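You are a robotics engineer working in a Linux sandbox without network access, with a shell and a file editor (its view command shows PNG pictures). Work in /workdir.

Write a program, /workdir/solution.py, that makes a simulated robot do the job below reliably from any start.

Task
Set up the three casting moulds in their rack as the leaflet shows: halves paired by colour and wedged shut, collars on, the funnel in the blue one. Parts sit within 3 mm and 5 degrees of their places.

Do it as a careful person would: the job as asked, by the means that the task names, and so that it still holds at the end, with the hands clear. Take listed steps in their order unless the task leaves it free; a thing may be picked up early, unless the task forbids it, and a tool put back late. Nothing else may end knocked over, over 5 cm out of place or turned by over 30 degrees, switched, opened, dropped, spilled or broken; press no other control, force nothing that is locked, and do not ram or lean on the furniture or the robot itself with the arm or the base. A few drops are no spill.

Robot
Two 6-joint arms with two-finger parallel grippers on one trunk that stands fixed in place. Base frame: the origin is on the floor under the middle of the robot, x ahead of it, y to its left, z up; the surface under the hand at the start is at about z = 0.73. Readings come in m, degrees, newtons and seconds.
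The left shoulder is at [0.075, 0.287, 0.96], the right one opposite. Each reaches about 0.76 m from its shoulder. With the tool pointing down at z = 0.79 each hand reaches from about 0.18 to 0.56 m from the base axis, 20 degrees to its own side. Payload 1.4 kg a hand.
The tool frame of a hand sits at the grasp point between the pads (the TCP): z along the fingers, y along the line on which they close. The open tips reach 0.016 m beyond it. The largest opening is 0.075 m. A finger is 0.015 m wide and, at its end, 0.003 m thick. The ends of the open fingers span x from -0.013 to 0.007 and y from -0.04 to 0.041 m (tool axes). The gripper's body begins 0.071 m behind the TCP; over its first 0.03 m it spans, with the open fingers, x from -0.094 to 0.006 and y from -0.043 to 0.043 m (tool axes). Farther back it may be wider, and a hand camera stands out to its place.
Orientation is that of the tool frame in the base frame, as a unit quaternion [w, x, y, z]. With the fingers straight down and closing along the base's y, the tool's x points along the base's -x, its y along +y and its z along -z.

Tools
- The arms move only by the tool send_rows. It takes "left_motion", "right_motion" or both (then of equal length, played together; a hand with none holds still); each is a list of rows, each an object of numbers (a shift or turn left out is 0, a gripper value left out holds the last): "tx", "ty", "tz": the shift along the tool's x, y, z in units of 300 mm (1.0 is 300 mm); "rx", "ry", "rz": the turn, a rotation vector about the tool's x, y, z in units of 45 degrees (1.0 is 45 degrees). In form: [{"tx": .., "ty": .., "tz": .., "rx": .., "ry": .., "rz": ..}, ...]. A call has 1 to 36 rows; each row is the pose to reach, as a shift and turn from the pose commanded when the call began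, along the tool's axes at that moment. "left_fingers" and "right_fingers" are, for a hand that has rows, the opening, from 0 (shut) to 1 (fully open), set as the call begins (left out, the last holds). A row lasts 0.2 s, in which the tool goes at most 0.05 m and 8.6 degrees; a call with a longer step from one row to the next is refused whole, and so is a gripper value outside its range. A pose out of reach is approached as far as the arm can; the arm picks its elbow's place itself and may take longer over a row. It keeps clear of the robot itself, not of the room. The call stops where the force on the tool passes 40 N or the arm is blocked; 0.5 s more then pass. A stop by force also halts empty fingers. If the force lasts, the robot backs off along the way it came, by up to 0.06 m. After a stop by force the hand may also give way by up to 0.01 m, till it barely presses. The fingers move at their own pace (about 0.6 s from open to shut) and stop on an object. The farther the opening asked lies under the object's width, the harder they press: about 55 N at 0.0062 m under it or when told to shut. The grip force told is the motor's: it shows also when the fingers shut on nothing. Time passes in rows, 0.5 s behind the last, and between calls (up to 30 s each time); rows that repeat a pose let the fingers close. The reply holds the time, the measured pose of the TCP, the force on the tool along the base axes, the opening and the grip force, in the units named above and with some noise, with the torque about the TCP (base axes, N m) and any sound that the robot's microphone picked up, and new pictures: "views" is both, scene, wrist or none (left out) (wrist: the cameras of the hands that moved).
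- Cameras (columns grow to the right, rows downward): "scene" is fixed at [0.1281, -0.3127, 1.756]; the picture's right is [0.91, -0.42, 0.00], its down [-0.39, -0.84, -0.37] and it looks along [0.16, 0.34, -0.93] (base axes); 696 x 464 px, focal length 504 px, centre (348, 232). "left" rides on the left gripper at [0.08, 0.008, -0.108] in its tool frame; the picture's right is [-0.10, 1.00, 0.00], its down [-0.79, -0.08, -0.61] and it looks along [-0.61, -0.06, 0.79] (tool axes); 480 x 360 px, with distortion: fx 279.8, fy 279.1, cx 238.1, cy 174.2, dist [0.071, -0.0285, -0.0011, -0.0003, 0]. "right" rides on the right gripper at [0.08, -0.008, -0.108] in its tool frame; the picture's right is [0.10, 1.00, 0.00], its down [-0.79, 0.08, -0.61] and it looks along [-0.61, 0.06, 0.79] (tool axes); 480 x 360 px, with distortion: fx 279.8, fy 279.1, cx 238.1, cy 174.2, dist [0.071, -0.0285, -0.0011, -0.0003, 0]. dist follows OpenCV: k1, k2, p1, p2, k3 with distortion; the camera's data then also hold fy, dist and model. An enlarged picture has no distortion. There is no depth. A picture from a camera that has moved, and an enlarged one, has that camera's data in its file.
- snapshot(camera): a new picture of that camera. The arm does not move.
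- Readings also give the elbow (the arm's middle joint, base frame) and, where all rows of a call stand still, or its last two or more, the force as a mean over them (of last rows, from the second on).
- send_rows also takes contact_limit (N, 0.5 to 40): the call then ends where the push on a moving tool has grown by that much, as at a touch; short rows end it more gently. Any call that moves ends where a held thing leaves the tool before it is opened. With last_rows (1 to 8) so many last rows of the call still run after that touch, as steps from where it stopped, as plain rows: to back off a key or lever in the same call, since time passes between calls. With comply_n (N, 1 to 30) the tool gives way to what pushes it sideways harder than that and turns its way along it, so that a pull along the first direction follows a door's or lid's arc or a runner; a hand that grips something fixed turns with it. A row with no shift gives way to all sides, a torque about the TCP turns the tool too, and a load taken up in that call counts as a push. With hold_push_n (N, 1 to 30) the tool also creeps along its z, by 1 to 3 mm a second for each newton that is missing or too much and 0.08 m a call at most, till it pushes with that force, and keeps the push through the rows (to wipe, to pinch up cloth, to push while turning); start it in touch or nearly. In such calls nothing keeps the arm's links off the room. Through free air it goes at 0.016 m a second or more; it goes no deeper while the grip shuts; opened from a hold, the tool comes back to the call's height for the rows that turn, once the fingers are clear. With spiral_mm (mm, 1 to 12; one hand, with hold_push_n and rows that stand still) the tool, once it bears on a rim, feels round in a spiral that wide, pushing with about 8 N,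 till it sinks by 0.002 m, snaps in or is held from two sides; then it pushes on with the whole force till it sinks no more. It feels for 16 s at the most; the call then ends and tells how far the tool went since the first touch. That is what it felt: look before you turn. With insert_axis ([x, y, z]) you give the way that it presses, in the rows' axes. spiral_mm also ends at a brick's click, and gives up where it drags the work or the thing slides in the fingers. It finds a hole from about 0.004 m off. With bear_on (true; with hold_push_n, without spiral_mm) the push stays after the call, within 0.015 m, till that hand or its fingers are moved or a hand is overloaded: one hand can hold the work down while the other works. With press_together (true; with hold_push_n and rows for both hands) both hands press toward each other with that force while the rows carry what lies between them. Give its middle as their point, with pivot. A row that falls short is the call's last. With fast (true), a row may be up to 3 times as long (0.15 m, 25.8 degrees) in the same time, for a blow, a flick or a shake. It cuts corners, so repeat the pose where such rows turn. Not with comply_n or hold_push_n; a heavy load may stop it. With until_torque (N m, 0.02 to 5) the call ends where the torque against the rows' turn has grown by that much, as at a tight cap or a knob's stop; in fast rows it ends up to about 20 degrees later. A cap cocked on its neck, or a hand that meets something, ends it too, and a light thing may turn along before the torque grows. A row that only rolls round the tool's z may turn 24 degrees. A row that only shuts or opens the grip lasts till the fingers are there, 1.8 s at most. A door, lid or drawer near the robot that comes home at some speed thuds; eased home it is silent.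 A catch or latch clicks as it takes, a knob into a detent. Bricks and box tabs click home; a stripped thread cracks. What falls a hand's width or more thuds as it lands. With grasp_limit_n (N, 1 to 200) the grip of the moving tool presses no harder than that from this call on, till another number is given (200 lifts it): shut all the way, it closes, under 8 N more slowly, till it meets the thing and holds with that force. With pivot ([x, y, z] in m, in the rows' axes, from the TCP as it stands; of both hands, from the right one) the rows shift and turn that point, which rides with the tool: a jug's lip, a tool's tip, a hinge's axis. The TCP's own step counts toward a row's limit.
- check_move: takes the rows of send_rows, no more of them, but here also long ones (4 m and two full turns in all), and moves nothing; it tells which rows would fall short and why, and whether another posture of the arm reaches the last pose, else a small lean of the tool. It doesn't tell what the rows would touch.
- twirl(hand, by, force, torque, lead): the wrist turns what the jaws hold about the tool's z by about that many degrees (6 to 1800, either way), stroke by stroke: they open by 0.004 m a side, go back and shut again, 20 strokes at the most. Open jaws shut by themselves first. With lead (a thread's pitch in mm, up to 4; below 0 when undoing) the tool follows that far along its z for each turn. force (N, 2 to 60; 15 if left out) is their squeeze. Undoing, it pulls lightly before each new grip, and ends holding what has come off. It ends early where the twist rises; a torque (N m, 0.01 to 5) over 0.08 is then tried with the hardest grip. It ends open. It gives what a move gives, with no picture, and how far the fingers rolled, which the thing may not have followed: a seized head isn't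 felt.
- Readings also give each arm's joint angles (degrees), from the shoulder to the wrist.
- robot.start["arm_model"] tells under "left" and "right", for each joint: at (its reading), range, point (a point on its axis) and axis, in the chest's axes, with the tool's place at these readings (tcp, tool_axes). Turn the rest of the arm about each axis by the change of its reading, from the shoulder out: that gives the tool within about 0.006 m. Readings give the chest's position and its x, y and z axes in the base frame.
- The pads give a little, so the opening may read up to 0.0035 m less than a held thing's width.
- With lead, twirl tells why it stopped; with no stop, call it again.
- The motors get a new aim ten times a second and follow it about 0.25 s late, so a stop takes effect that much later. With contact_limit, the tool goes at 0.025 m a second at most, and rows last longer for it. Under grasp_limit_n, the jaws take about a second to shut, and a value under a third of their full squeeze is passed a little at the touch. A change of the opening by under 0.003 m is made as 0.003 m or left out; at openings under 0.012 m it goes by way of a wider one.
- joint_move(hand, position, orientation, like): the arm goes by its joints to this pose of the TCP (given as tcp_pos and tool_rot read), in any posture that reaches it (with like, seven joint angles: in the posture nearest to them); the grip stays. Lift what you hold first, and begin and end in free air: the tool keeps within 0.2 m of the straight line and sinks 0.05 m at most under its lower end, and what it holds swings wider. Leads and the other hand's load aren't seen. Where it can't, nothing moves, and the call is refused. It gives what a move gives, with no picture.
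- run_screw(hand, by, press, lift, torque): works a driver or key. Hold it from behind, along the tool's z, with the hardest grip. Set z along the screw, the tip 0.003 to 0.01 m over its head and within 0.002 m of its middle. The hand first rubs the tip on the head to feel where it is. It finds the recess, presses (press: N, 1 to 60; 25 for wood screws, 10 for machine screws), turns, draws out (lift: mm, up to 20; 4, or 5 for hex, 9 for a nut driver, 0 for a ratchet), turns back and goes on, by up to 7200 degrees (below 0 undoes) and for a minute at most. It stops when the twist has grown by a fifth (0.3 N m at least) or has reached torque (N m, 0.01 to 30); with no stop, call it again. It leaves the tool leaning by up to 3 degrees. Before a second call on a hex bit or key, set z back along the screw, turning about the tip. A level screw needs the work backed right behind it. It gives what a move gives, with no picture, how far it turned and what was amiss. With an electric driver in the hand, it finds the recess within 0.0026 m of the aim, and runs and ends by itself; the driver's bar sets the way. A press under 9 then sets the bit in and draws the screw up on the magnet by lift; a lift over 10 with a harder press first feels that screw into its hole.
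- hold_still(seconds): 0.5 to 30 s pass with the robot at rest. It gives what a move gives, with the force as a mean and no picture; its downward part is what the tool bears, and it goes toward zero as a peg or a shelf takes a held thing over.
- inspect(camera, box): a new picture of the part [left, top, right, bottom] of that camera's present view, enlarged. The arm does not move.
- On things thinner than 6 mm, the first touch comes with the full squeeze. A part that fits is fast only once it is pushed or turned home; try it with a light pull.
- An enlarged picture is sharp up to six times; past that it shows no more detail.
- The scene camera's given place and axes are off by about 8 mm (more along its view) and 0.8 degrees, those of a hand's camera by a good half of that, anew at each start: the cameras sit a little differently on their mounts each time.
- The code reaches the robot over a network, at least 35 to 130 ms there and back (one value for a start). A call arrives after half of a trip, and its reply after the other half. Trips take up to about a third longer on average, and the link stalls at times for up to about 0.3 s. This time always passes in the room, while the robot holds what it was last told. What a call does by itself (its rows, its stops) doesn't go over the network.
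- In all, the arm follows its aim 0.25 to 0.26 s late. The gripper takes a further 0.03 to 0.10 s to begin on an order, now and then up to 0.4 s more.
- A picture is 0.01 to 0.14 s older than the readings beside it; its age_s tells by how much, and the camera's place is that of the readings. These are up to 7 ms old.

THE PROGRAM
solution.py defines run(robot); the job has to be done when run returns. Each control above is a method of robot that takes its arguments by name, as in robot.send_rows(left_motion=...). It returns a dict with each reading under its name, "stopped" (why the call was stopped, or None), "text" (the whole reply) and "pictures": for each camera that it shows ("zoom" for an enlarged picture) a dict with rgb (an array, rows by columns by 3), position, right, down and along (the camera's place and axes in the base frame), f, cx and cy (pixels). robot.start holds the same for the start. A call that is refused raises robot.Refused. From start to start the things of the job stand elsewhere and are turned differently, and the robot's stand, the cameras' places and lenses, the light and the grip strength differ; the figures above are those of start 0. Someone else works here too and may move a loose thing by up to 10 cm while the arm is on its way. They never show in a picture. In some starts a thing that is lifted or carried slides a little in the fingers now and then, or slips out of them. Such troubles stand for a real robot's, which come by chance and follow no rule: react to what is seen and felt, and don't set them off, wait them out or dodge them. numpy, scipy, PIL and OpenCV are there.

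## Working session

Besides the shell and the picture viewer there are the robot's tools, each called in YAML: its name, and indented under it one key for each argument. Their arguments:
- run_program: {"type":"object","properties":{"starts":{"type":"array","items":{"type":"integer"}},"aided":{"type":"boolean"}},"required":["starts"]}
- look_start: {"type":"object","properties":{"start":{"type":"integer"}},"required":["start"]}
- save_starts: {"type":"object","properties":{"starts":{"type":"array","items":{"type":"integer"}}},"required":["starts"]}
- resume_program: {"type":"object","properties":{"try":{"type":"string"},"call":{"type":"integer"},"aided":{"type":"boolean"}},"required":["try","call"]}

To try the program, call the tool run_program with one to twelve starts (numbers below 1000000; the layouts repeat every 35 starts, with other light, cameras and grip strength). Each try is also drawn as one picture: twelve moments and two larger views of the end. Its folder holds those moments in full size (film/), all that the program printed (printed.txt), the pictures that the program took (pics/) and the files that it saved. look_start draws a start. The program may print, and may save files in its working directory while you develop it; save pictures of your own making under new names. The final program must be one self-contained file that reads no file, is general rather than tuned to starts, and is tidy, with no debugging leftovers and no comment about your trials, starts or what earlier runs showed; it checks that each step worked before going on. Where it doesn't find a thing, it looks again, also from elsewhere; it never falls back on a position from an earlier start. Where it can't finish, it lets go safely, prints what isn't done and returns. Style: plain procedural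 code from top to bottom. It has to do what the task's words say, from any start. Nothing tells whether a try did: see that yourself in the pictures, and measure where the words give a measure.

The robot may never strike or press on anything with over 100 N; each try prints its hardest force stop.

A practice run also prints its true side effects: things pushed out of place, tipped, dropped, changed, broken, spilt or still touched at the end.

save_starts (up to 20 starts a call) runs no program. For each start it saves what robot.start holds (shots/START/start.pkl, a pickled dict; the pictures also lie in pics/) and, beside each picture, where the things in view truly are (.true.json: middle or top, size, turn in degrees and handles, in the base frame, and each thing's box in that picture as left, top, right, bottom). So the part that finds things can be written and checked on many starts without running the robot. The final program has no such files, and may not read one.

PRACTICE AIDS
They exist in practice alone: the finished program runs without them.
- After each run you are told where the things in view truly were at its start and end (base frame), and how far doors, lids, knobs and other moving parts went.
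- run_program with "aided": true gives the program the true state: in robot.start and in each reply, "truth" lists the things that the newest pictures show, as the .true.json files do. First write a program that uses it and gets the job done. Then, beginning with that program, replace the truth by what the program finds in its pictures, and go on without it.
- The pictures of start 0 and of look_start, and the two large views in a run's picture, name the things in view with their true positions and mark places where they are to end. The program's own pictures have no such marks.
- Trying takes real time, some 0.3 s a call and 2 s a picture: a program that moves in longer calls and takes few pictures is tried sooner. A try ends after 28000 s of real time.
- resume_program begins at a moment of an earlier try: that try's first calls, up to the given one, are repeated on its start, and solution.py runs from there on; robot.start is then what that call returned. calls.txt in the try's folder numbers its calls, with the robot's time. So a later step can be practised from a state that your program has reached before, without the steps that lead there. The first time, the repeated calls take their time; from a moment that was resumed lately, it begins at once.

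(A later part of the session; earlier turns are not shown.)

```bash
cd /workdir && cat src/p5_seeing.py
```

```text
# ---------------------------------------------------------------- finding the bench, calibrating

SURFACE = 0.73
ARM_BELIEF = belief([0.5] * 3, [0.003] * 3)
ARM_ERROR = np.linalg.inv(belief([0.5] * 3, [0.002] * 3))
CAMERA_ERROR = np.linalg.inv(belief([0.15] * 3, [0.0006] * 3))


def on_bench(pose):
    return inverse(S.bench.pose) @ pose


def middle_of(thing):
    return place_of(thing.pose, SHAPES[thing.kind].middle)


def hand_view(hand, picture):
    tool = tool_now(hand)
    own = [moved_solid(tool, body) for body in hand_solids(S.opening[hand])]
    view = make_view(picture, tool @ S.mount[hand], own + TRUNK)
    view.hand, view.tool, view.bench = hand, tool, None
    if held_by(hand):
        S.held.pose = tool @ S.held.grip
    return view


def calibrate_mount(hand, picture):
    """Finds where the camera sits on the hand from the outline of the open fingers."""
    nominal, fingers = camera_mount(hand), finger_outline()
    view = make_view(picture, nominal)
    depths, prior = shift(*np.outer(nominal[:3, 2], np.arange(-0.014, 0.015, 0.002))), belief([0.4] * 3, [0.005] * 3)
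    fits = [fit_shape(view, fingers, pose, prior, reaches=(12, 8, 5, 3, 2, 2), expected=np.eye(4))
            for _, pose in slide_shape(view, fingers, depths, 33, stride=2)[:6]]
    best = max(fits, key=lambda fit: fit.support, default=NO_FIT)
    if best.support > S.mount_support[hand]:
        S.mount[hand], S.mount_support[hand] = inverse(best.pose) @ nominal, best.support


def search_bench(view):
    """Looks for the rack anywhere in a picture, starting from pairs of its colour patches."""
    level = SURFACE - TABLE_Z
    spots = [(y, point_on_level(view, pixel, level + 0.062)) for colour, y in SLOTS.items()
             for pixel, _ in blobs(view.colours[colour] > 0.6, 25)[:8]]
    poses = []
    for y1, first in spots:
        for y2, second in spots:
            if y1 > y2 and abs(length(first - second) / (y1 - y2) - 1) < 0.15:
                yaw = np.degrees(np.arctan2(*(first - second)[1::-1])) - 90
                poses += [shift(*first) @ turn("z", yaw + extra) @ shift(0.047, -y1, -0.062) for extra in (-4, 0, 4)]
    if not poses:
        return NO_FIT
    return find_shape(view, SHAPES["bench"], np.array(poses), 24, belief([3] * 3, [0.015] * 3), tries=6)


def fit_bench(view):
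    """The bench as it appears in a picture; the search is wide while the arm is not calibrated."""
    halves = [step.part for step in S.steps if step.firm and step.kind == "half"]
    form, pose, blockers = SimpleNamespace(**vars(SHAPES["bench"])), S.bench.pose, surroundings(S.bench, *halves)
    for half in halves:
        seat = shift(0, np.clip(on_bench(half.pose)[1, 3] - half.step.pose[1, 3], -0.001, 0.001)) @ half.step.pose
        form.edges = np.vstack([form.edges, moved_edges(seat, SHAPES["half"].edges[::2])])
        form.solids = form.solids + [moved_solid(seat, SHAPES["half"].solids[0])]
    if sum(sighting.hand == view.hand for sighting in S.sightings) >= 3:
        starts = [pose] + [start for _, start in slide_shape(view, form, pose[None], 9, blockers, 3, 0.0)]
        fit = best_of(fit_shape(view, form, start, ARM_BELIEF, blockers, expected=pose) for start in starts)
        if fit.support > 0.5 or fit.count < 200:
            return fit
    poses = np.array([shift(z=z) @ pose @ turn("z", yaw) for yaw in range(-4, 5, 2) for z in (-0.008, 0, 0.008)])
    return find_shape(view, form, poses, 48, belief([3] * 3, [0.015] * 3), blockers, expected=pose)


def spread_at(spread, lever):
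    """The covariance of a pose, given about one point, about the point that lies a lever further on."""
    carry = np.eye(6)
    carry[3:, :3] = np.cross(np.eye(3), lever).T
    return carry @ spread @ carry.T


def calibration_misfit(x, bench):
    """Weighted errors of all sightings of the bench, for joint offsets x[:12] and a bench moved by x[12:]."""
    middle, errors = SHAPES["bench"].middle, [x / np.repeat((2.5, 10, 0.05), (12, 1, 3))]
    bench = bench @ shift(*x[13:]) @ turn("z", x[12])
    for offset, hand in zip((x[:6], x[6:12]), SIDE):
        own = [sighting for sighting in S.sightings if sighting.hand == hand]
        if own:
            q, seen, weights = map(np.array, zip(*[(sighting.q, sighting.bench, sighting.weight) for sighting in own]))
            seen = tool_at(hand, q + offset) @ S.mount[hand] @ seen
            error = np.c_[to_vector(seen @ inverse(bench))[:, :3], place_of(seen, middle) - place_of(bench, middle)]
            errors.append((weights @ error[..., None]).ravel())
    return np.concatenate(errors + [[(bench[2, 3] + TABLE_Z - SURFACE) / 0.004]])


def calibrate_arms(view, fit):
    """Adds a sighting of the bench, then refits the joint offsets and the place of the bench to all of them."""
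    lever = place_of(fit.pose, SHAPES["bench"].middle) - view.camera[:3, 3]
    spread = 4 * np.linalg.inv(fit.information) + 1.5 * spread_at(CAMERA_ERROR, lever)
    S.sightings.append(SimpleNamespace(hand=view.hand, q=joints_now(view.hand) - S.offset[view.hand],
                                       bench=inverse(view.camera) @ fit.pose,
                                       weight=np.linalg.inv(np.linalg.cholesky(spread))))
    x = np.r_[S.offset["left"], S.offset["right"], np.zeros(4)]
    for _ in range(3):
        error = calibration_misfit(x, S.bench.pose)
        slope = np.array([calibration_misfit(x + step, S.bench.pose) - error for step in np.eye(16) * 1e-5]).T / 1e-5
        weight = 1 / (1 + (error / 3) ** 2) ** 0.5
        x = x - np.linalg.solve((slope.T * weight) @ slope, (slope.T * weight) @ error)
    S.offset = {"left": x[:6], "right": x[6:12]}
    bench = S.bench.pose @ shift(*x[13:]) @ turn("z", x[12])
    for thing in filter(None, S.parts + [S.leaflet]):
        thing.pose = bench @ on_bench(thing.pose)
    S.bench.pose = bench


def take_view(hand, picture):
    """Turns a picture into a view; view.bench is the bench as it appears there, if it does."""
    view = hand_view(hand, picture)
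    fit = fit_bench(view) if S.bench else search_bench(view)
    glimpse = S.leaflet and fit.support > 0.6 and fit.count > 35
    if fit.support > 0.5 and fit.tint > 0.6 and fit.count > (100 if S.bench else 200):
        if S.bench is None:
            level = shift(*fit.pose[:2, 3], SURFACE - TABLE_Z) @ turn("z", heading(fit.pose))
            S.bench = SimpleNamespace(kind="bench", pose=level)
        seen = inverse(view.camera) @ fit.pose
        calibrate_arms(view, fit)
        view = hand_view(hand, picture)
        view.bench = view.camera @ seen
    elif glimpse:
        view.bench = fit.pose
    if view.bench is not None:
        view.bench_spread = np.linalg.inv(fit.information / 4 + ARM_BELIEF)
    return view


# ---------------------------------------------------------------- finding the parts

GROUNDS = [(FLOOR_Z, (-0.03, BACK_X, -0.15, 0.15)), (0.0, BOARD), (TABLE_Z, (-9, 9, -9, 9))]
LEVEL, LEANING = belief((0.5, 0.5, 20), (0.02, 0.02, 0.001)), belief([15] * 3, [0.015] * 3)


def foot_of(form, pose):
    corners = transform(pose, form.corners)
    return corners[corners[:, 2] < corners[:, 2].min() + 0.003].mean(0)


def resting(view, form, pose, grounds=GROUNDS):
    """The pose moved along its line of sight until it rests in the rack, on the board or on the table."""
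    sight = place_of(pose, form.middle) - view.camera[:3, 3]
    for level, (x0, x1, y0, y1) in grounds:
        drop = S.bench.pose[2, 3] + level - transform(pose, form.corners)[:, 2].min()
        moved = shift(*sight * drop / min(sight[2], -0.02)) @ pose
        x, y, _ = place_of(inverse(S.bench.pose), foot_of(form, moved))
        if x0 < x < x1 and y0 < y < y1:
            break
    return moved


def leaning_belief(form, pose):
    """A leaning part may be turned any way, but its foot stays on the ground."""
    height = np.r_[np.cross(foot_of(form, pose) - place_of(pose, form.middle), (0, 0, 1)), 0, 0, 1]
    return LEANING + np.outer(height, height) / 0.0015 ** 2


def search_leaflet(view):
    """Keeps the best fit of the leaflet so far, and counts the views that agree on it."""
    form, blockers = SHAPES["leaflet"], surroundings(S.leaflet)
    poses = [S.bench.pose @ shift(x, y, TABLE_Z) @ turn("z", yaw)
             for x in (0.14, 0.19) for y in np.arange(-0.16, 0.17, 0.04) for yaw in range(-12, 13, 4)]
    fit = best_of(fit_shape(view, form, resting(view, form, pose), LEVEL, blockers, (12, 8, 5, 3, 2))
                  for _, pose in slide_shape(view, form, np.array(poses), 21, blockers)[:6])
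    if fit.score > 0.65 and fit.count > 45 and np.linalg.inv(fit.information + LEVEL)[3:, 3:].trace() < 0.004 ** 2:
        same = S.leaflet and length(fit.pose[:3, 3] - S.leaflet.pose[:3, 3]) < 0.012
        if not S.leaflet or evidence(fit) > S.leaflet.evidence:
            S.leaflet = SimpleNamespace(kind="leaflet", pose=fit.pose, evidence=evidence(fit), sure=same)
        S.leaflet.sure = S.leaflet.sure or same


def ledges_at(view, pixel):
    """The tops of the rack's walls and of the moulds on which a thing that shows at a pixel may lie."""
    ledges = [(0.07, (BACK_X, 0.056, -0.155, 0.155)), (0.062, (-0.056, -0.0355, -0.155, 0.155))]
    ledges += [(MOULD_Z, (FRONT_X, BACK_X, y - 0.029, y + 0.029))
               for colour, y in SLOTS.items() if step_of("back half", colour).part]
    found = []
    for level, (x0, x1, y0, y1) in ledges:
        x, y, _ = place_of(inverse(S.bench.pose), point_on_level(view, pixel, S.bench.pose[2, 3] + level + 0.015))
        if x0 - 0.02 < x < x1 + 0.02 and y0 - 0.02 < y < y1 + 0.02:
            found.append((level, (x0, x1, y0, y1)))
    return found


def search_part(view, kind, pixel, blockers, grounds):
    """Tries every way in which a part can lie near a pixel; gives the best fit and the belief behind it."""
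    form, found = SHAPES[kind], []
    height = S.bench.pose[2, 3] + (0.0 if grounds is GROUNDS else grounds[0][0])
    for rest in form.rests:
        spot = point_on_level(view, pixel, height + 1.6 * place_of(rest, form.middle)[2])
        scale = view.focal[0] / length(spot - view.camera[:3, 3])
        reach = int(0.8 * length(form.corners - form.middle).max() * scale)
        poses = shift(*spot[:2], height) @ turn("z", np.arange(0, 360, 12)) @ rest
        if form.axial and abs(rest[2, 2]) > 0.99:
            poses = shift(z=np.array([-0.012, 0, 0.012])) @ poses[0]
        found += slide_shape(view, form, poses, reach, blockers, max(2, round(2e-3 * scale)))[:3]
    starts = [pose for _, pose in sorted(found, key=lambda item: -item[0])[:7]]
    level = best_of(fit_shape(view, form, resting(view, form, pose, grounds), LEVEL, blockers) for pose in starts)
    if 0.3 < level.score < 0.72:
        leaning = best_of(fit_shape(view, form, pose, LEANING, blockers, (10, 8, 5, 5, 3, 2, 2)) for pose in starts)
        if leaning.score > level.score + 0.13:
            pose = resting(view, form, leaning.pose, grounds)
            prior = leaning_belief(form, pose)
            leaning = fit_shape(view, form, pose, prior, blockers, (4, 3, 2, 2))
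            if leaning.score > level.score + 0.1 and evidence(leaning) > evidence(level):
                return leaning, prior, kind
    return level, LEVEL, kind


def clues(view):
    """Masks of the pixels that may belong to a part, with the kinds of part that they suggest."""
    palest = view.smooth.min(-1)
    width = int(0.075 * view.focal[0] / (view.camera[2, 3] - SURFACE)) | 1
    ground = cv2.morphologyEx(palest, cv2.MORPH_OPEN, np.ones((width, width)))
    return [(view.colours[STRIPE] > 0.6, ["half"]),
            (view.colours[RED] > 0.6, ["funnel", "wedge"]),
            (view.colours[BROWN] > 0.6, ["wedge"]),
            ((view.colours[WHITE] > 0.5) & (palest > 1.22 * ground + 8), ["collar", "half"])]


def is_clear_fit(fit):
    return fit.score > 0.53 and fit.weakest > 0.42 and fit.share > 0.5 and evidence(fit) > 8


def is_match(fit):
    """Enough for a part that is expected there; in shade its colour may be lost."""
    return fit.score > 0.45 or fit.support > 0.6


def note_sighting(view, part, fit):
    """Records where a part was seen from, and the colour of its stripe."""
    part.misses, part.seen_in, part.fit = 0, view.number, fit
    if is_clear_fit(fit) and all(length(eye - view.camera[:3, 3]) > 0.06 for eye in part.eyes):
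        part.eyes.append(view.camera[:3, 3])
    inside = (fit.seen.colours[:, 0] == STRIPE) & (fit.seen.signs[:, 0] > 0)
    pixels = fit.seen.pixels[inside] + 1.5 * fit.seen.normals[inside]
    for colour in SLOTS:
        part.votes[colour] += colour_at(view, colour, pixels).sum()


def can_rest(kind, pose):
    return any(abs(pose[2, 2] - rest[2, 2]) < 0.05 if SHAPES[kind].axial else pose[2, :3] @ rest[2, :3] > 0.998
               for rest in SHAPES[kind].rests)


def new_part(kind, fit, prior):
    """merits tell how the part's look-alike poses compare with this one; spread is the pose's covariance."""
    possible = [can_rest(kind, fit.pose @ twin) or not can_rest(kind, fit.pose) for twin in SHAPES[kind].twins]
    spread = np.linalg.inv(prior + np.linalg.inv(9 * np.linalg.inv(fit.information + np.eye(6)) + ARM_ERROR))
    return SimpleNamespace(kind=kind, pose=fit.pose, spread=spread, merits=np.where(possible, 0.0, -99.0), eyes=[],
                           votes=dict.fromkeys(SLOTS, 0.0), step=None, checks=0)


def overlaps(part, solids):
    middle = SHAPES[part.kind].middle
    core = transform(part.pose, middle + 0.7 * (outer_points(part.kind) - middle))
    return ball_gaps(core, 0.0, solids) < -0.001


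def holds_its_own(known, rival, fit):
    """Whether a known part stands against a new fit; between its look-alike poses only its merits decide."""
    middle = SHAPES[known.kind].middle
    changes = [change_between(known.pose @ twin, rival.pose, middle) for twin in SHAPES[known.kind].twins[1:]]
    alike = any(length(change[:3]) < 0.1 and length(change[3:]) < 0.005 for change in changes)
    return not known.misses and (alike and known.kind == rival.kind or evidence(known.fit) + 6 > evidence(fit))


def explained(view, shaky):
    """The mask of the pixels that the robot, the rack's labels and the well-known things account for."""
    label = rectangle(-0.056, -0.04, 0.031, 0.062)
    labels = [moved_solid(S.bench.pose, prism(label, y - 0.025, y + 0.025)) for y in SLOTS.values()]
    matched = [SimpleNamespace(kind=part.kind, pose=part.fit.pose)
               for part in S.parts if part.seen_in == view.number and part.fit.score > 0.7]
    return outline_mask(view, view.blockers + surroundings(S.bench, *shaky) + solids_of(matched) + labels, 3)


def may_be_part(view, pixel, area):
    """Whether a patch lies near enough on the table and has a likely size."""
    spot = point_on_level(view, pixel, S.bench.pose[2, 3] + 0.03)
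    x, y, _ = place_of(inverse(S.bench.pose), spot)
    distance = length(spot - view.camera[:3, 3])
    on_table = -0.3 < x < (0.32 if S.leaflet else BOARD[1]) and abs(y) < 0.56
    return on_table and distance < 0.65 and 0.006 < np.sqrt(area) * distance / view.focal[0] < 0.12


def find_new_parts(view):
    """Explains the coloured patches that no known part accounts for well."""
    shaky = [part for part in S.parts if (not is_sure(part) if part.step else
                                          part.misses or part.seen_in == view.number and part.fit.score < 0.58)]
    known = explained(view, shaky)
    for mask, kinds in clues(view):
        for pixel, area in blobs(cv2.erode((mask & ~known).astype(np.uint8), np.ones((2, 2))), 12)[:10]:
            if known[int(pixel[1]), int(pixel[0])] or not may_be_part(view, pixel, area):
                continue
            solids = surroundings(*shaky)
            choices = [GROUNDS] + [[ledge] for ledge in ledges_at(view, pixel) if S.upset]
            found = [search_part(view, kind, pixel, solids, grounds) for kind in kinds for grounds in choices]
            fit, prior, kind = max(found, key=lambda item: evidence(item[0]))
            if not is_clear_fit(fit) or (prior is not LEVEL and fit.score < 0.62):
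                continue
            part = new_part(kind, fit, prior)
            rivals = [other for other in shaky if overlaps(part, solids_of([other]))]
            if overlaps(part, solids) or any(holds_its_own(other, part, fit) for other in rivals):
                continue
            note_sighting(view, part, fit)
            forget(*rivals)
            S.parts.append(part)
            known |= outline_mask(view, solids_of([part]), 3)


def refit(view, part, expected, spread, reach=9):
    """The best fit of a part near an expected pose, with more starts along a direction in which that is uncertain."""
    form, prior, blockers = SHAPES[part.kind], np.linalg.inv(spread), surroundings(part)
    sizes, directions = np.linalg.eigh(spread[3:, 3:])
    sides = (0, -1, 1, 2) if sizes[2] > 0.006 ** 2 else (0,)
    poses = shift(*np.outer(directions[:, 2] * np.sqrt(sizes[2]), sides)) @ expected
    starts = [expected] + [pose for _, pose in slide_shape(view, form, poses, reach, blockers, 2)]
    return best_of(fit_shape(view, form, pose, prior, blockers, (6, 4, 3, 2, 2), expected) for pose in starts)


def in_rack(points):
    x, y, _ = transform(inverse(S.bench.pose), points).T
    return (abs(x) < 0.06) & (abs(y) < 0.16)


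def track(view, part):
    """Updates a known part from a view, as a Kalman filter does, and drops it when it is plainly gone."""
    form, drift, error, spread = SHAPES[part.kind], np.eye(4), ARM_ERROR, part.spread
    if view.bench is not None and in_rack([middle_of(part)]):
        drift = view.bench @ inverse(S.bench.pose)
        error = spread_at(view.bench_spread, middle_of(part) - middle_of(S.bench)) + CAMERA_ERROR
    blockers = in_the_way(view, view.blockers + surroundings(part), form, part.pose)
    seen = edges_in_view(view, form, drift @ part.pose, blockers)
    distance = length(middle_of(part) - view.camera[:3, 3])
    if len(seen.points) < 20 or seen.share < (0.2 if part.step else 0.45) or distance > 0.6:
        return
    if not part.step:
        spread = spread + np.diag(np.r_[0, 0, np.radians(2), 0.0015, 0.0015, 0] ** 2)
    fits = [refit(view, part, drift @ part.pose @ twin, spread + error) if merit > -40 else NO_FIT
            for twin, merit in zip(form.twins, part.merits)]
    best = 0
    if any(is_clear_fit(fit) for fit in fits):
        part.merits += [max(0, ((fit.score + 2 * fit.support) / 3 - 0.4) * fit.count) for fit in fits]
        best = part.merits.argmax()
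        part.merits = part.merits[np.arange(len(fits)) ^ best] - part.merits[best]
        part.pose = part.pose @ form.twins[best]
    fit = fits[best]
    _tracked(view, part, fit, seen)  # dbg
    if is_match(fit) and (part.step or fit.weakest > 0.25 or fit.support > 0.75):
        distrust, prior = 6 + 40 * ramp(fit.score, 0.7, 0.45), np.linalg.inv(spread + error)
        gain = spread @ np.linalg.inv(spread + error + distrust * np.linalg.inv(fit.information + np.eye(6)))
        change = change_between(part.pose, inverse(drift) @ fit.pose, form.middle)
        measured = change + np.linalg.solve(fit.information + np.eye(6), prior @ change)
        part.pose, part.spread = nudged(part.pose, form.middle, gain @ measured), spread - gain @ spread
        note_sighting(view, part, fit)
    elif not part.step or len(seen.points) > 30:
        part.misses += 2 if fit.support < 0.35 and seen.share > 0.7 else 1
        if part.misses >= min(len(part.eyes), 2) and not part.step:
            forget(part)


def forget(*parts):
    """Drops parts that are not where they were; the survey will look round their last places first."""
    S.parts = [part for part in S.parts if not any(part is other for other in parts)]
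    for part in parts:
        if part.step:
            reopen(part.step)
        S.interest += 3 * (length((transform(S.bench.pose, CELLS) - middle_of(part))[:, :2]) < 0.14)


def fit_held(view):
    """Measures how the part sits between the fingers; it may have slid or swung there."""
    part, form = S.held, SHAPES[S.held.kind]
    fit = refit(view, part, part.pose, np.linalg.inv(belief((1, 3, 1), (0.003, 0.001, 0.003), view.tool)), 12)
    if fit.support < 0.6 and fit.share > 0.45:
        slides = np.outer(-view.tool[2, :3] * (1, 0, 1), (0.014, 0.028))
        moves = np.concatenate([shift(z=np.array([0, 0.008])), turn("x", (-10, 10)), shift(*slides)])
        poses = view.tool @ turn("y", np.arange(-60, 61, 6))[:, None] @ moves @ part.grip
        prior = belief((4, 10, 4), (0.008, 0.0015, 0.008), view.tool)
        swung = find_shape(view, form, poses.reshape(-1, 4, 4), 30, prior, surroundings(part), 5)
        if swung.score > max(0.55, fit.support + 0.12) and swung.count > max(30, 0.6 * fit.count):
            fit = swung
    _held(view, fit)  # dbg
    if is_match(fit):
        part.pose, part.grip, part.seen_in = fit.pose, inverse(view.tool) @ fit.pose, view.number


def look(hand, picture=None):
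    """Takes a picture with a hand's camera and updates all that it shows."""
    picture = picture or S.robot.snapshot(camera=hand)["pictures"][hand]
    if S.mount_support[hand] < 0.9 and S.opening[hand] > OPEN - 0.001 and not S.held:
        calibrate_mount(hand, picture)
    view = S.last_view[hand] = take_view(hand, picture)
    view.number = S.views = S.views + 1
    if held_by(hand):
        fit_held(view)
    if S.bench:
        if not (S.leaflet and S.leaflet.sure):
            search_leaflet(view)
        for part in sorted(S.parts, key=lambda part: length(middle_of(part) - view.camera[:3, 3])):
            if part is not S.held:
                track(view, part)
        if not S.held:
            find_new_parts(view)
    return view


# ---------------------------------------------------------------- looking around

CELLS = np.array([(x, y, 0.012) for x in np.arange(-0.24, 0.29, 0.025) for y in np.arange(-0.5, 0.51, 0.025)])
ON_BOARD = (abs(CELLS[:, 1]) < BOARD[3]) & (CELLS[:, 0] > BOARD[0]) & (CELLS[:, 0] < BOARD[1])


def would_show(hand, tool, points, solids):
    """How well a hand's camera would show each point from a tool pose, from 0 to 1."""
    view = SimpleNamespace(**{**vars(S.last_view[hand]), "camera": tool @ S.mount[hand]})
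    pixels, depth = project(view, points)
    shows = in_frame(view, pixels, 35) & (depth > 0.05)
    fingers = np.zeros(len(points), bool)
    fingers[shows] = S.finger_mask[hand][pixels[shows, 1].astype(int), pixels[shows, 0].astype(int)]
    shows &= ~fingers
    shows[shows] = ~hidden(solids, points[shows], view.camera[:3, 3])
    return shows * ramp(length(points - view.camera[:3, 3]), 0.65, 0.3)


def viewpoints(hand, points, weights, distances, count=500):
    """Random postures, clear of everything, in which a hand's camera points at one of these weighted points."""
    draw = S.random.uniform
    targets = points[S.random.choice(len(points), count, p=weights / weights.sum())]
    yaws, pitches, rolls = draw(-150, 150, count), draw(-55, 25, count) * draw(0, 1, count), draw(-20, 20, count)
    tools = turn("z", yaws) @ turn("y", pitches) @ turn("x", rolls) @ DOWN
    cameras = tools @ S.mount[hand]
    sights = cameras[:, :3, :3] @ unit(np.array([0, -0.33, 1]))
    tools[:, :3, 3] = targets - sights * draw(*distances, (count, 1)) - cameras[:, :3, 3]
    q = joints_for(hand, tools)
    q = q[(joint_room(as_read(hand, q)) > 6) & (sights[:, 2] < -0.45) & (abs(on_bench(tools)[:, 1, 3]) < 0.45)]
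    return q[arm_gaps(hand, q, OPEN, obstacles() + [moved_solid(S.bench.pose, LOOSE_ZONE)]) > 0.025] if len(q) else q


def look_at(points, weights, hands=tuple(SIDE), distances=(0.24, 0.45), solids=None):
    """Looks from the posture that shows the most of these weighted points; tells how well each showed."""
    options, solids = [], TRUNK + surroundings() if solids is None else solids
    for hand in hands:
        for posture in viewpoints(hand, points, weights, distances)[:40]:
            shown = would_show(hand, tool_at(hand, posture), points, solids)
            options.append((shown @ weights / (200 + joint_distance(posture, joints_now(hand))), hand, posture, shown))
    for _, hand, posture, shown in sorted(options, key=lambda option: -option[0])[:3]:
        try:
            travel(hand, posture, OPEN)
        except Trouble as trouble:
            print(trouble)
            continue
        look(hand)
        return shown
    return np.zeros(len(points))


def look_at_part(part):
    """Looks at a part from close by, and from another side than before."""
    points = transform(part.pose, outer_points(part.kind)) + (0, 0, 0.002)
    look_at(points, np.ones(len(points)), distances=(0.2, 0.33), solids=TRUNK + surroundings(part))


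def colour_of(half):
    colour = max(half.votes, key=half.votes.get)
    return colour if half.votes[colour] > max(12, 0.6 * sum(half.votes.values())) else None


def is_sure(part):
    if part.step:
        return part.step.firm or part.misses < 3
    return len(part.eyes) >= 2 and part.merits[1:].max(initial=-99) < (-20 if part.checks < 4 else 1)


def is_complete(kind):
    return sum(part.kind == kind and is_sure(part) for part in S.parts) >= COUNTS[kind]


def survey(kinds, limit):
    """Looks over the board and the table until all parts of these kinds are known for sure."""
    for _ in range(limit):
        missing = [kind for kind in kinds if not is_complete(kind)]
        doubtful = [part for part in S.parts if part.kind in missing and not is_sure(part) and part.checks < 4]
        if not missing:
            S.interest = np.where(ON_BOARD, 0.1, 0.03)
            return
        if doubtful:
            doubtful[0].checks += 1
            look_at_part(doubtful[0])
        else:
            S.interest *= 1 - 0.9 * look_at(transform(S.bench.pose, CELLS), S.interest)


def get_bearings():
    """Finds the bench and the leaflet, and calibrates both arms on the bench."""
    for hand in SIDE:
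        look(hand, S.robot.start["pictures"][hand])
    for swing in (0, -25, 15, -50):
        for hand in SIDE:
            send(hand, [OVERVIEW + (swing, 0, 0, 0, 0, swing)] * 2)
            view = look(hand)
            S.finger_mask[hand] = outline_mask(view, view.blockers[:-len(TRUNK)], 20)
            send(hand, [OVERVIEW])
        if S.bench:
            break
    else:
        raise Trouble("the rack was not found")
    rack = [(x, y, 0.075) for x in (-0.05, 0.05) for y in (-0.15, 0, 0.15)]
    sheet = [(x, y, z) for x, z in ((0.14, 0.01), (0.2, 0.12)) for y in np.arange(-0.35, 0.36, 0.05)]
    for hand in SIDE:
        for _ in range(6):
            if sum(sighting.hand == hand for sighting in S.sightings) < 4:
                look_at(transform(S.bench.pose, rack), np.ones(len(rack)), [hand])
        for _ in range(3):
            if not (S.leaflet and S.leaflet.sure):
                look_at(transform(S.bench.pose, sheet), np.ones(len(sheet)), [hand], (0.35, 0.6), TRUNK)
```

```bash
cd /workdir && cat build.sh && cat tmp/replay.py && cat tmp/p5.py && cat tmp/ed.py
```

```text
#!/bin/bash
# usage: build.sh [dev script]; without one, builds the clean program
cd /workdir
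if [ -z "$1" ]; then cat src/p*.py | grep -v '# dbg$' > solution.py; else cat src/p*.py dev/hooks.py "$@" > solution.py; fi
python -m py_compile solution.py
# usage: replay.py srcdir run out : plays the logged replies to a program and records its calls
import sys,glob,os,pickle,numpy as np,time
from PIL import Image
src,run,out=sys.argv[1:4]
code=''.join(l for f in sorted(glob.glob(src+'/p*.py')) for l in open(f) if not l.rstrip().endswith('# dbg'))
G={};exec(compile(code,'sol','exec'),G)
log=pickle.load(open(f'runs/{run}/log.pkl','rb'))
files={h:sorted(glob.glob(f'runs/{run}/pics/*_{h}.png'),key=lambda f:int(os.path.basename(f).split('_')[0])) for h in ('left','right')}
class End(BaseException): pass
def reply(i):
    m=dict(log[i][2],text='');m['pictures']={c:dict(p,rgb=np.array(Image.open(files[c].pop(0)).convert('RGB'))) for c,p in m['pictures'].items() if c in files};return m
class R:
    class Refused(Exception): pass
    start=reply(0);calls=[]
    def __getattr__(s,name):
        def f(**k):
            i=len(s.calls)+1
            if i>=len(log) or log[i][0]!=name or k.get('camera')!=log[i][1].get('camera'): raise End
            s.calls.append((name,k));return reply(i)
        return f
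r=R()
try: G['run'](r)
except End: pass
print(src,run,len(r.calls),'of',len(log)-1,'cpu %.0f'%time.process_time());pickle.dump(r.calls,open(out,'wb'))
exec(open('tmp/v1.py').read().replace("'v1' in","'zz' in"))
import re
for run in sys.argv[1:]:
    R=Run(run)
    for l in open(f'runs/{run}/dbg.txt'):
        if 'DRAG' not in l: continue
        v=int(re.search(r'v(\d+)',l).group(1));g=R.get(v)
        if not g: continue
        look(*g[:2])
        for w in [p for p in S.parts if p.kind=='wedge' and not p.step and abs(p.pose[2,0])>.97]:
            for r in (.4,-.1):
                t=time.time();m=plan_slide(w,r)
                print(run,v,_f(place_of(on_bench(w.pose),SHAPES['wedge'].middle)),w.pose[:2,2].round(2),r,m and ('push' if m.pushed else 'draw',m.hand,[_f(x) for x in m.legs],'lean %.0f'%np.degrees(np.arccos(-m.lean[2,2]))),'%.1fs'%(time.time()-t),flush=True)
                if m: break
def sub(f,a,b,n=1):
    f='/workdir/src/'+{'1':'p1_frames','2':'p2_shapes','3':'p3_vision','4':'p4_motion','5':'p5_seeing','6':'p6_planning','7':'p7_handling'}[str(f)]+'.py'
    s=open(f).read();assert s.count(a)>=1,(f,a);open(f,'w').write(s.replace(a,b) if n==0 else s.replace(a,b,n))
def fn(f,name,new):
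    """replace the top-level function name"""
    import re
    f='/workdir/src/'+{'1':'p1_frames','2':'p2_shapes','3':'p3_vision','4':'p4_motion','5':'p5_seeing','6':'p6_planning','7':'p7_handling'}[str(f)]+'.py'
    s=open(f).read();i=s.index('\ndef '+name+'(')+1;m=re.search(r'\n\n\n(?=\S)',s[i:]);j=i+m.start() if m else len(s.rstrip('\n'))
    open(f,'w').write(s[:i]+new.strip('\n')+s[j:] if new else s[:i]+s[j:].lstrip('\n'))
```

```bash
cd /workdir && cat src/p1_frames.py src/p2_shapes.py
```

```text
"""Set up the three casting moulds in their rack, in the order of the leaflet.

Lengths are in metres and angles in degrees.  A pose is a 4 x 4 matrix in the base frame.
The bench frame lies on the board under the middle of the rack, x towards its back wall.

Every thing is found by fitting the edges of its shape to the pictures of the hand cameras.
The rack, seen again and again, also calibrates the arms.  All that is known is kept in S.
"""
import heapq
from functools import lru_cache
from types import SimpleNamespace

import cv2
import numpy as np
from scipy.spatial import ConvexHull
from scipy.spatial.transform import Rotation

S = SimpleNamespace()


# ---------------------------------------------------------------- frames

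def turn(axis, degrees):
    angle = np.radians(np.asarray(degrees, float))
    i, j = {"x": (1, 2), "y": (2, 0), "z": (0, 1)}[axis]
    pose = np.broadcast_to(np.eye(4), angle.shape + (4, 4)).copy()
    pose[..., i, i] = pose[..., j, j] = np.cos(angle)
    pose[..., j, i], pose[..., i, j] = np.sin(angle), -np.sin(angle)
    return pose


def shift(x=0.0, y=0.0, z=0.0):
    offset = np.stack(np.broadcast_arrays(x, y, z), -1)
    pose = np.broadcast_to(np.eye(4), offset.shape[:-1] + (4, 4)).copy()
    pose[..., :3, 3] = offset
    return pose


def inverse(pose):
    result = pose.copy()
    result[..., :3, :3] = np.swapaxes(pose[..., :3, :3], -1, -2)
    result[..., :3, 3:] = -result[..., :3, :3] @ pose[..., :3, 3:]
    return result


def transform(pose, points):
    return np.asarray(points) @ np.swapaxes(pose[..., :3, :3], -1, -2) + pose[..., None, :3, 3]


def place_of(pose, point):
    return pose[..., :3, :3] @ np.asarray(point, float) + pose[..., :3, 3]


def from_vector(vector):
    """The pose for a rotation vector in radians followed by a shift."""
    pose = shift(*vector[3:])
    pose[:3, :3] = Rotation.from_rotvec(vector[:3]).as_matrix()
    return pose


def to_vector(pose):
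    return np.concatenate([Rotation.from_matrix(pose[..., :3, :3]).as_rotvec(), pose[..., :3, 3]], -1)


def nudged(pose, point, change):
    """A pose turned about one of its points and shifted, both along the base axes."""
    pivot = place_of(pose, point)
    return shift(*pivot) @ from_vector(change) @ shift(*-pivot) @ pose


def change_between(before, after, point):
    return np.r_[to_vector(after @ inverse(before))[:3], place_of(after, point) - place_of(before, point)]


def length(vectors):
    return np.sqrt((vectors * vectors).sum(-1))


def unit(vectors):
    return vectors / (length(vectors)[..., None] + 1e-12)


def heading(pose):
    return np.degrees(np.arctan2(pose[1, 0] - pose[0, 1], pose[0, 0] + pose[1, 1]))


def ramp(value, zero, one):
    return np.clip((value - zero) / (one - zero), 0, 1)


# ---------------------------------------------------------------- arms

SIDE = {"left": 1, "right": -1}
OTHER = {"left": "right", "right": "left"}
JOINT_LOW = np.array([-148.0, -88, 2, -88, 2, -118])
JOINT_HIGH = np.array([173.0, 118, 175, 88, 178, 118])
PARKED = np.array([-55.0, -25, 105, 75, 90, 0])
OVERVIEW = np.array([25.0, -15, 105, 80, 90, 25])
DOWN = turn("y", 180)
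OPEN = 0.075


def link_poses(hand, q):
    """Poses of the upper arm, the forearm, the wrist link and the tool at joint angles q."""
    side, q = SIDE[hand], np.moveaxis(np.asarray(q, float), -1, 0)
    upper = shift(0.06, 0.3 * side, 0.96) @ turn("z", -side * q[0]) @ shift(0.02) @ turn("y", q[1])
    fore = upper @ shift(z=0.264) @ turn("y", q[2] - 90)
    wrist = fore @ shift(0.245, 0, 0.06) @ turn("y", q[3])
    flange = wrist @ shift(0.074) @ turn("z", side * (q[4] - 90)) @ turn("x", -side * q[5])
    return upper, fore, wrist, flange @ shift(0.1663, 0, -0.044) @ turn("y", 90)


def tool_at(hand, q):
    return link_poses(hand, q)[3]


def joints_for(hand, tool):
    """Joint angles that give a tool pose; they hold NaN where it is out of reach."""
    side = SIDE[hand]
    wrist = place_of(tool, (-0.044, 0, -0.1663)) - (0.06, 0.3 * side, 0.96)
    swing = np.arctan2(wrist[..., 1], wrist[..., 0])
    local = turn("z", -np.degrees(swing)) @ tool
    yaw = np.arcsin(np.clip(local[..., 1, 2], -1, 1))
    pitch = np.arctan2(-local[..., 2, 2], local[..., 0, 2]) % (2 * np.pi)
    pitch = np.where(pitch > 1.5 * np.pi, pitch - 2 * np.pi, pitch)
    rest = turn("z", -np.degrees(yaw)) @ turn("y", -np.degrees(pitch)) @ local
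    roll = np.arctan2(rest[..., 2, 1], rest[..., 1, 1])
    out = np.hypot(wrist[..., 0], wrist[..., 1]) - 0.02 - 0.074 * np.cos(pitch)
    up = wrist[..., 2] + 0.074 * np.sin(pitch)
    upper, fore = 0.264, np.hypot(0.245, 0.06)
    cosine = (out ** 2 + up ** 2 - upper ** 2 - fore ** 2) / (2 * upper * fore)
    bend = np.arccos(np.where(abs(cosine) < 0.995, cosine, np.nan))
    shoulder = np.arctan2(out, up) - np.arctan2(fore * np.sin(bend), upper + fore * np.cos(bend))
    elbow = bend + np.arctan2(0.06, 0.245)
    nod = pitch - shoulder - elbow + np.pi / 2
    angles = [-side * swing, shoulder, elbow, nod, side * yaw + np.pi / 2, -side * roll]
    return np.degrees(np.stack(angles, -1))


def joint_room(q):
    """Degrees left to the nearest joint stop; negative where there is no such posture."""
    return np.nan_to_num(np.minimum(q - JOINT_LOW, JOINT_HIGH - q).min(-1), nan=-99.0)


def camera_mount(hand):
    side = SIDE[hand]
    return shift(0.08, 0.008 * side, -0.1085) @ turn("z", 90 + 5.57 * side) @ turn("x", -37.7)


# ---------------------------------------------------------------- shapes
# A shape has points on its edges, to be matched with pictures, and convex solids, which hide
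# things and must not be hit.  An edge point is a row: place, direction, the normals of the
# faces on its left and right, their colours, and when it shows: always, in outline or face-on.

PLAIN, WHITE, STRIPE, BLUE, GREEN, YELLOW, BROWN, RED, WOOD, DARK = range(10)
ALWAYS, IN_OUTLINE, FACE_ON = range(3)
COLOUR_NAMES = {BLUE: "blue", GREEN: "green", YELLOW: "yellow"}
SLOTS = {BLUE: 0.1, GREEN: 0.0, YELLOW: -0.1}
BOARD = (-0.209, 0.121, -0.42, 0.42)
COUNTS = {"half": 6, "wedge": 3, "collar": 3, "funnel": 1}
TABLE_Z, FLOOR_Z, RIB_Z, MOULD_Z = -0.012, 0.020, 0.032, 0.105
BACK_X, JOINT_X, FRONT_X, HOLDER_X = 0.0345, 0.0065, -0.0215, -0.1593
RING = (-0.119, -0.365, 0.0)


def edge(start, end, left, right, colours, step, shows=ALWAYS):
    start, end = np.asarray(start, float), np.asarray(end, float)
    count = max(1, int(length(end - start) / step))
    points = start + np.outer((np.arange(count) + 1) / (count + 1), end - start)
    return np.c_[points, np.tile(np.r_[unit(end - start), left, right, colours, shows], (count, 1))]


def moved_edges(pose, edges):
    vectors = edges[:, :12].reshape(-1, 4, 3) @ pose[:3, :3].T
    vectors[:, 0] += pose[:3, 3]
    return np.c_[vectors.reshape(-1, 12), edges[:, 12:]]


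def profile_sides(profile):
    """Start, end, outward normal and previous normal of each side of an anticlockwise x-z profile."""
    corners = np.array([(x, 0.0, z) for x, z in profile])
    ends = np.roll(corners, -1, 0)
    normals = unit(np.cross((0, 1, 0), ends - corners))
    return zip(corners, ends, normals, np.roll(normals, 1, 0))


def prism_edges(profile, near, far, colour, step):
    y, both, edges = np.array([0.0, 1, 0]), (colour, colour), []
    for start, end, normal, previous in profile_sides(profile):
        edges += [edge(start + near * y, start + far * y, normal, previous, both, step),
                  edge(start + near * y, end + near * y, -y, normal, both, step),
                  edge(end + far * y, start + far * y, y, normal, both, step)]
    return np.vstack(edges)


def lathe_edges(profile, colour):
    """The rims and the outline of a profile that is spun about z."""
    rings, lines = [], []
    for start, end, normal, previous in profile_sides(profile):
        if normal @ previous < 0.9:
            rings.append(np.r_[start, 0, 1, 0, normal, previous, colour, colour, ALWAYS])
        if normal[0] > 0.3:
            left, right = turn("z", (-5, 5))[:, :3, :3] @ normal
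            lines.append(edge(start, end, left, right, (colour, colour), 0.003, IN_OUTLINE))
    return np.vstack([moved_edges(pose, np.vstack(rings + lines)) for pose in turn("z", np.arange(0, 360, 10))])


def patch_edges(pose, half_x, half_y, colours, step=0.004):
    corners = [(-half_x, -half_y, 0), (half_x, -half_y, 0), (half_x, half_y, 0), (-half_x, half_y, 0)]
    sides = [edge(corners[i - 1], corners[i], (0, 0, 1), (0, 0, 1), colours, step) for i in range(4)]
    return moved_edges(pose, np.vstack(sides))


def solid(corners):
    corners = np.array(corners, float)
    middle = (corners.min(0) + corners.max(0)) / 2
    planes = np.unique(ConvexHull(corners).equations.round(7) + 0.0, axis=0)
    return SimpleNamespace(corners=corners, planes=planes, middle=middle, radius=length(corners - middle).max())


def moved_solid(pose, body):
    return SimpleNamespace(corners=transform(pose, body.corners), planes=body.planes @ inverse(pose),
                           middle=place_of(pose, body.middle), radius=body.radius)


def rectangle(x0, x1, z0, z1):
    return [(x0, z0), (x1, z0), (x1, z1), (x0, z1)]


def prism(profile, near, far):
    return solid([(x, y, z) for x, z in profile for y in (near, far)])


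def lathe(profile):
    return solid([(r * np.cos(a), r * np.sin(a), z) for r, z in profile for a in np.arange(12) * np.pi / 6])


def shape(edges, solids, rests=(), twins=(), axial=False):
    """rests are the turns in which it lies on a level surface, twins the moves after which it looks
    nearly the same; axial shapes are round about z."""
    corners = np.vstack([body.corners for body in solids])
    middle = (corners.min(0) + corners.max(0)) / 2
    rests = [rest @ shift(*-middle) for rest in rests]
    rests = [shift(z=-transform(rest, corners)[:, 2].min()) @ rest for rest in rests]
    return SimpleNamespace(edges=np.vstack(edges), solids=solids, corners=corners, middle=middle, rests=rests,
                           twins=[np.eye(4), *twins], axial=axial)


def cavity_edges():
    """What all moulds show on their inner face: the mouth, the bottom of the cavity and the two keys."""
    lines = [((y, 0.075), (y, 0.085)) for y in (-0.013, 0.013)] + [((-0.007, 0.008), (0.007, 0.008))]
    circle = turn("z", np.arange(0, 361, 36))[:, :2, 0]
    for y, radius in ((-0.0215, 0.0043), (0.0215, 0.0035)):
        lines += zip((y, 0.06) + radius * circle[:-1], (y, 0.06) + radius * circle[1:])
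    face = (1, 0, 0)
    return np.vstack([edge((0.014, *a), (0.014, *b), face, face, (PLAIN, PLAIN), 0.002, FACE_ON) for a, b in lines])


def half_shape():
    """A mould half stands on its origin with its cavity towards x."""
    profile = rectangle(-0.014, 0.014, 0, 0.085)
    block = prism_edges(profile, -0.029, 0.029, WHITE, 0.004)
    block = block[length(block[:, :3] - (0.014, 0, 0.085)) > 0.0145]
    rim = np.array([[0.013, 0, 0.085, 0, 1, 0, -1, 0, 0.1, 0, 0, 1, WHITE, WHITE, ALWAYS]])
    notch = [moved_edges(shift(0.014) @ turn("z", angle), rim) for angle in range(105, 256, 15)]
    top = patch_edges(shift(-0.009, 0, 0.085), 0.004, 0.027, (STRIPE, PLAIN))
    back = patch_edges(shift(-0.014, 0, 0.076) @ turn("y", -90), 0.007, 0.027, (STRIPE, PLAIN))
    rests = [*turn("y", (0, 90, -90)), *turn("x", (90, -90))]
    twins = [shift(z=0.0425) @ turn(axis, 180) @ shift(z=-0.0425) for axis in "xyz"]
    return shape([block, top, back, cavity_edges()] + notch, [prism(profile, -0.029, 0.029)], rests, twins)


def wedge_shape():
    """A wedge stands on its thin end, its flat face through the origin and towards x."""
    profile = [(-0.007, 0), (0, 0), (0, 0.07), (-0.018, 0.07)]
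    rests = [*turn("y", (0, -81, 90, -55, 55)), *turn("x", (90, -90))]
    bisector = shift(-0.00625, 0, 0.035) @ turn("y", -4.465)
    twin = bisector @ turn("z", 180) @ inverse(bisector)
    return shape([prism_edges(profile, -0.02, 0.02, BROWN, 0.003)], [prism(profile, -0.02, 0.02)], rests, [twin])


def collar_shape():
    profile = [(0.0075, 0), (0.0118, 0), (0.0118, 0.008), (0.0195, 0.008), (0.0195, 0.026), (0.012, 0.026)]
    edges = lathe_edges(profile, WHITE)
    edges = edges[np.hypot(edges[:, 0], edges[:, 1]) > 0.01]
    return shape([edges], [lathe(profile[1:3]), lathe(profile[3:5])], turn("y", (0, 90, 180)), axial=True)


def funnel_shape():
    profile = [(0.004, 0), (0.0067, 0), (0.0067, 0.02), (0.016, 0.02), (0.016, 0.023), (0.0075, 0.023),
               (0.028, 0.048), (0.028, 0.06), (0.025, 0.06), (0.025, 0.049), (0.004, 0.024)]
    edges = lathe_edges(profile, RED)
    radius, z = np.hypot(edges[:, 0], edges[:, 1]), edges[:, 2]
    inner = (z > 0.0235) & (z < 0.055) & (radius < 0.027) & (edges[:, 14] == ALWAYS)
    solids = [lathe(profile[1:3]), lathe(profile[3:5]), lathe(profile[5:8])]
    return shape([edges[~inner]], solids, turn("y", (0, 66, 180)), axial=True)


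def bench_shape():
    """The rack on its board, with the rails that hold the wedges and the ring that holds the funnel."""
    front = [(-0.056, FLOOR_Z), (-0.0295, FLOOR_Z), (-0.0355, 0.062), (-0.056, 0.062)]
    trough = [(-0.056, 0), (0.056, 0), (0.056, 0.07), (BACK_X, 0.07), (BACK_X, FLOOR_Z)] + front[1:]
    board = rectangle(*BOARD[:2], TABLE_Z, 0)
    edges = [prism_edges(trough, -0.155, 0.155, WOOD, 0.008), prism_edges(board, *BOARD[2:], WOOD, 0.02)]
    solids = [prism(part, -0.155, 0.155) for part in
              (rectangle(-0.056, 0.056, 0, FLOOR_Z), rectangle(BACK_X, 0.056, FLOOR_Z, 0.07), front)]
    for colour, y in SLOTS.items():
        edges += [patch_edges(shift(-0.047, y, 0.062), 0.007, 0.025, (colour, PLAIN)),
                  patch_edges(shift(-0.056, y, 0.0415) @ turn("y", -90), 0.0105, 0.025, (colour, PLAIN))]
        for near in (y + 0.0305, y - 0.0375):
            ribs = prism_edges(rectangle(-0.025, 0.034, FLOOR_Z, RIB_Z), near, near + 0.007, PLAIN, 0.007)
            edges.append(ribs[(ribs[:, 2] > RIB_Z - 1e-4) & (abs(ribs[:, 3]) > 0.9)])
    for x in (-0.171, -0.153):
        rail = rectangle(x, x + 0.0054, 0, 0.024)
        edges.append(prism_edges(rail, -0.11, 0.11, PLAIN, 0.02))
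        solids.append(prism(rail, -0.11, 0.11))
    segment = solid([(r * np.cos(a), r * np.sin(a), z)
                     for r in (0.01, 0.02) for a in np.radians((0, 30, 60)) for z in (0, 0.021)])
    ring = [moved_solid(shift(*RING) @ pose, segment) for pose in turn("z", np.arange(0, 360, 60))]
    return shape(edges, solids + ring + [prism(board, *BOARD[2:])])


def leaflet_shape():
    """The leaflet leans back from its lower edge, which lies on the origin."""
    sheet = patch_edges(turn("y", -60) @ shift(0.15), 0.15, 0.21, (WHITE, PLAIN), 0.008)
    return shape([sheet], [prism([(-0.002, 0), (0.19, 0), (0.155, 0.265), (0.15, 0.265)], -0.21, 0.21)])


# Sections of a finger: z in the tool frame, the x of its two edges, and its thickness.
FINGER = np.array([
    (0.0153, 0.0018, 0.006, 0.0022),
    (0.0103, -0.0077, 0.0064, 0.003),
    (0.0008, -0.0157, 0.0071, 0.0042),
    (-0.0092, -0.0225, 0.0079, 0.005),
    (-0.0212, -0.0301, 0.0089, 0.0073),
    (-0.0322, -0.0372, 0.0097, 0.0113),
    (-0.0412, -0.058, 0.0104, 0.0141),
    (-0.06, -0.095, 0.012, 0.026),
])


def finger_outline():
    """The open fingers as the hand's own camera sees them."""
    edges, facing = [], (0.6, 0, -0.8)
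    for side in (1, -1):
        inner = [(back, side * OPEN / 2, z) for z, back, _, _ in FINGER[5::-1]]
        outer = [(front, side * (OPEN / 2 + thick), z) for z, _, front, thick in FINGER[:7]]
        line = np.array(inner + outer)[::side]
        edges += [edge(a, b, facing, facing, (DARK, PLAIN), length(b - a) / 4.5) for a, b in zip(line, line[1:])]
    edges = np.vstack(edges)
    return SimpleNamespace(edges=edges, solids=[], corners=edges[:, :3], middle=np.zeros(3))


def hand_solids(opening):
    """What hides the view from a hand's camera, in the tool frame."""
    solids = [prism(rectangle(-0.095, 0.01, -0.1, -0.067), -0.07, 0.07)]
    for side in (1, -1):
        for sections in (FINGER[:5], FINGER[4:]):
            solids.append(solid([(x + np.sign(x) * 0.001, side * (opening / 2 + y), z + 0.001)
                                 for z, back, front, thick in sections
                                 for x in (back - 0.002, front) for y in (-0.0005, thick + 0.001)]))
    return solids


def hand_balls(opening):
    """Balls (x, y, z, radius) in the tool frame that fill the fingers, the gripper and its camera."""
    balls = []
    for z in (0.0145, 0.009, 0.002, -0.006, -0.015, -0.026, -0.039, -0.053):
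        back, front, thick = (np.interp(-z, -FINGER[:, 0], FINGER[:, i]) for i in (1, 2, 3))
        radius = max(thick / 2, 0.0015)
        for x in np.linspace(back + radius - 0.002, front - radius, 2 + int((front - back) / (0.008 + thick))):
            balls += [(x, side * (opening / 2 + radius), z, radius) for side in (1, -1)]
    wide = max(0.03, opening / 2 + 0.012)
    balls += [(x, y, -0.077, 0.018) for x in (-0.083, -0.043, -0.003) for y in (-wide, 0, wide)]
    balls += [(-0.05, 0, z, 0.044) for z in (-0.11, -0.14, -0.17)]
    balls += [(x, 0, -0.125, 0.018) for x in (0.005, 0.03, 0.055)]
    balls += [(0.09 + x, y, -0.119 + z, 0.012)
              for x, z in ((0.012, 0), (-0.012, 0), (0, 0.012), (0, -0.012)) for y in (-0.014, 0.014)]
    return np.array(balls)


SHAPES = {"half": half_shape(), "wedge": wedge_shape(), "collar": collar_shape(), "funnel": funnel_shape(),
          "bench": bench_shape(), "leaflet": leaflet_shape()}

# The robot itself: the forearm and the wrist in their own frames, the trunk in the base frame.
FORE_BALLS = np.array([(0, 0, 0, 0.055)] + [(x, 0, 0.06, 0.045) for x in (0.06, 0.12, 0.18, 0.245)])
WRIST_BALLS = np.array([(0.04, 0, 0, 0.045), (0.074, 0, 0.03, 0.04)])
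TRUNK = [prism(rectangle(-0.09, 0.163, 0.6, 0.865), -0.433, 0.433),
         prism(rectangle(-0.09, 0.15, 0.865, 0.893), -0.42, 0.42),
         prism(rectangle(-0.09, -0.02, 0.893, 1.9), -0.04, 0.04)]
TRUNK += [moved_solid(shift(0.065, y), lathe([(0.06, 0.893), (0.06, 1.01)])) for y in (-0.3, 0.3)]

# Round the bench: the table, the room that parts not yet found may take up, and that of the leaflet.
TABLE = prism(rectangle(-0.6, 0.6, -0.1, TABLE_Z), -0.9, 0.9)
LOOSE_ZONE = prism(rectangle(-0.22, 0.25, -0.1, 0.085), -0.5, 0.5)
LEAFLET_ZONE = prism([(0.12, -0.1), (0.5, -0.1), (0.5, 0.26), (0.25, 0.26), (0.12, 0.02)], -0.45, 0.45)
```

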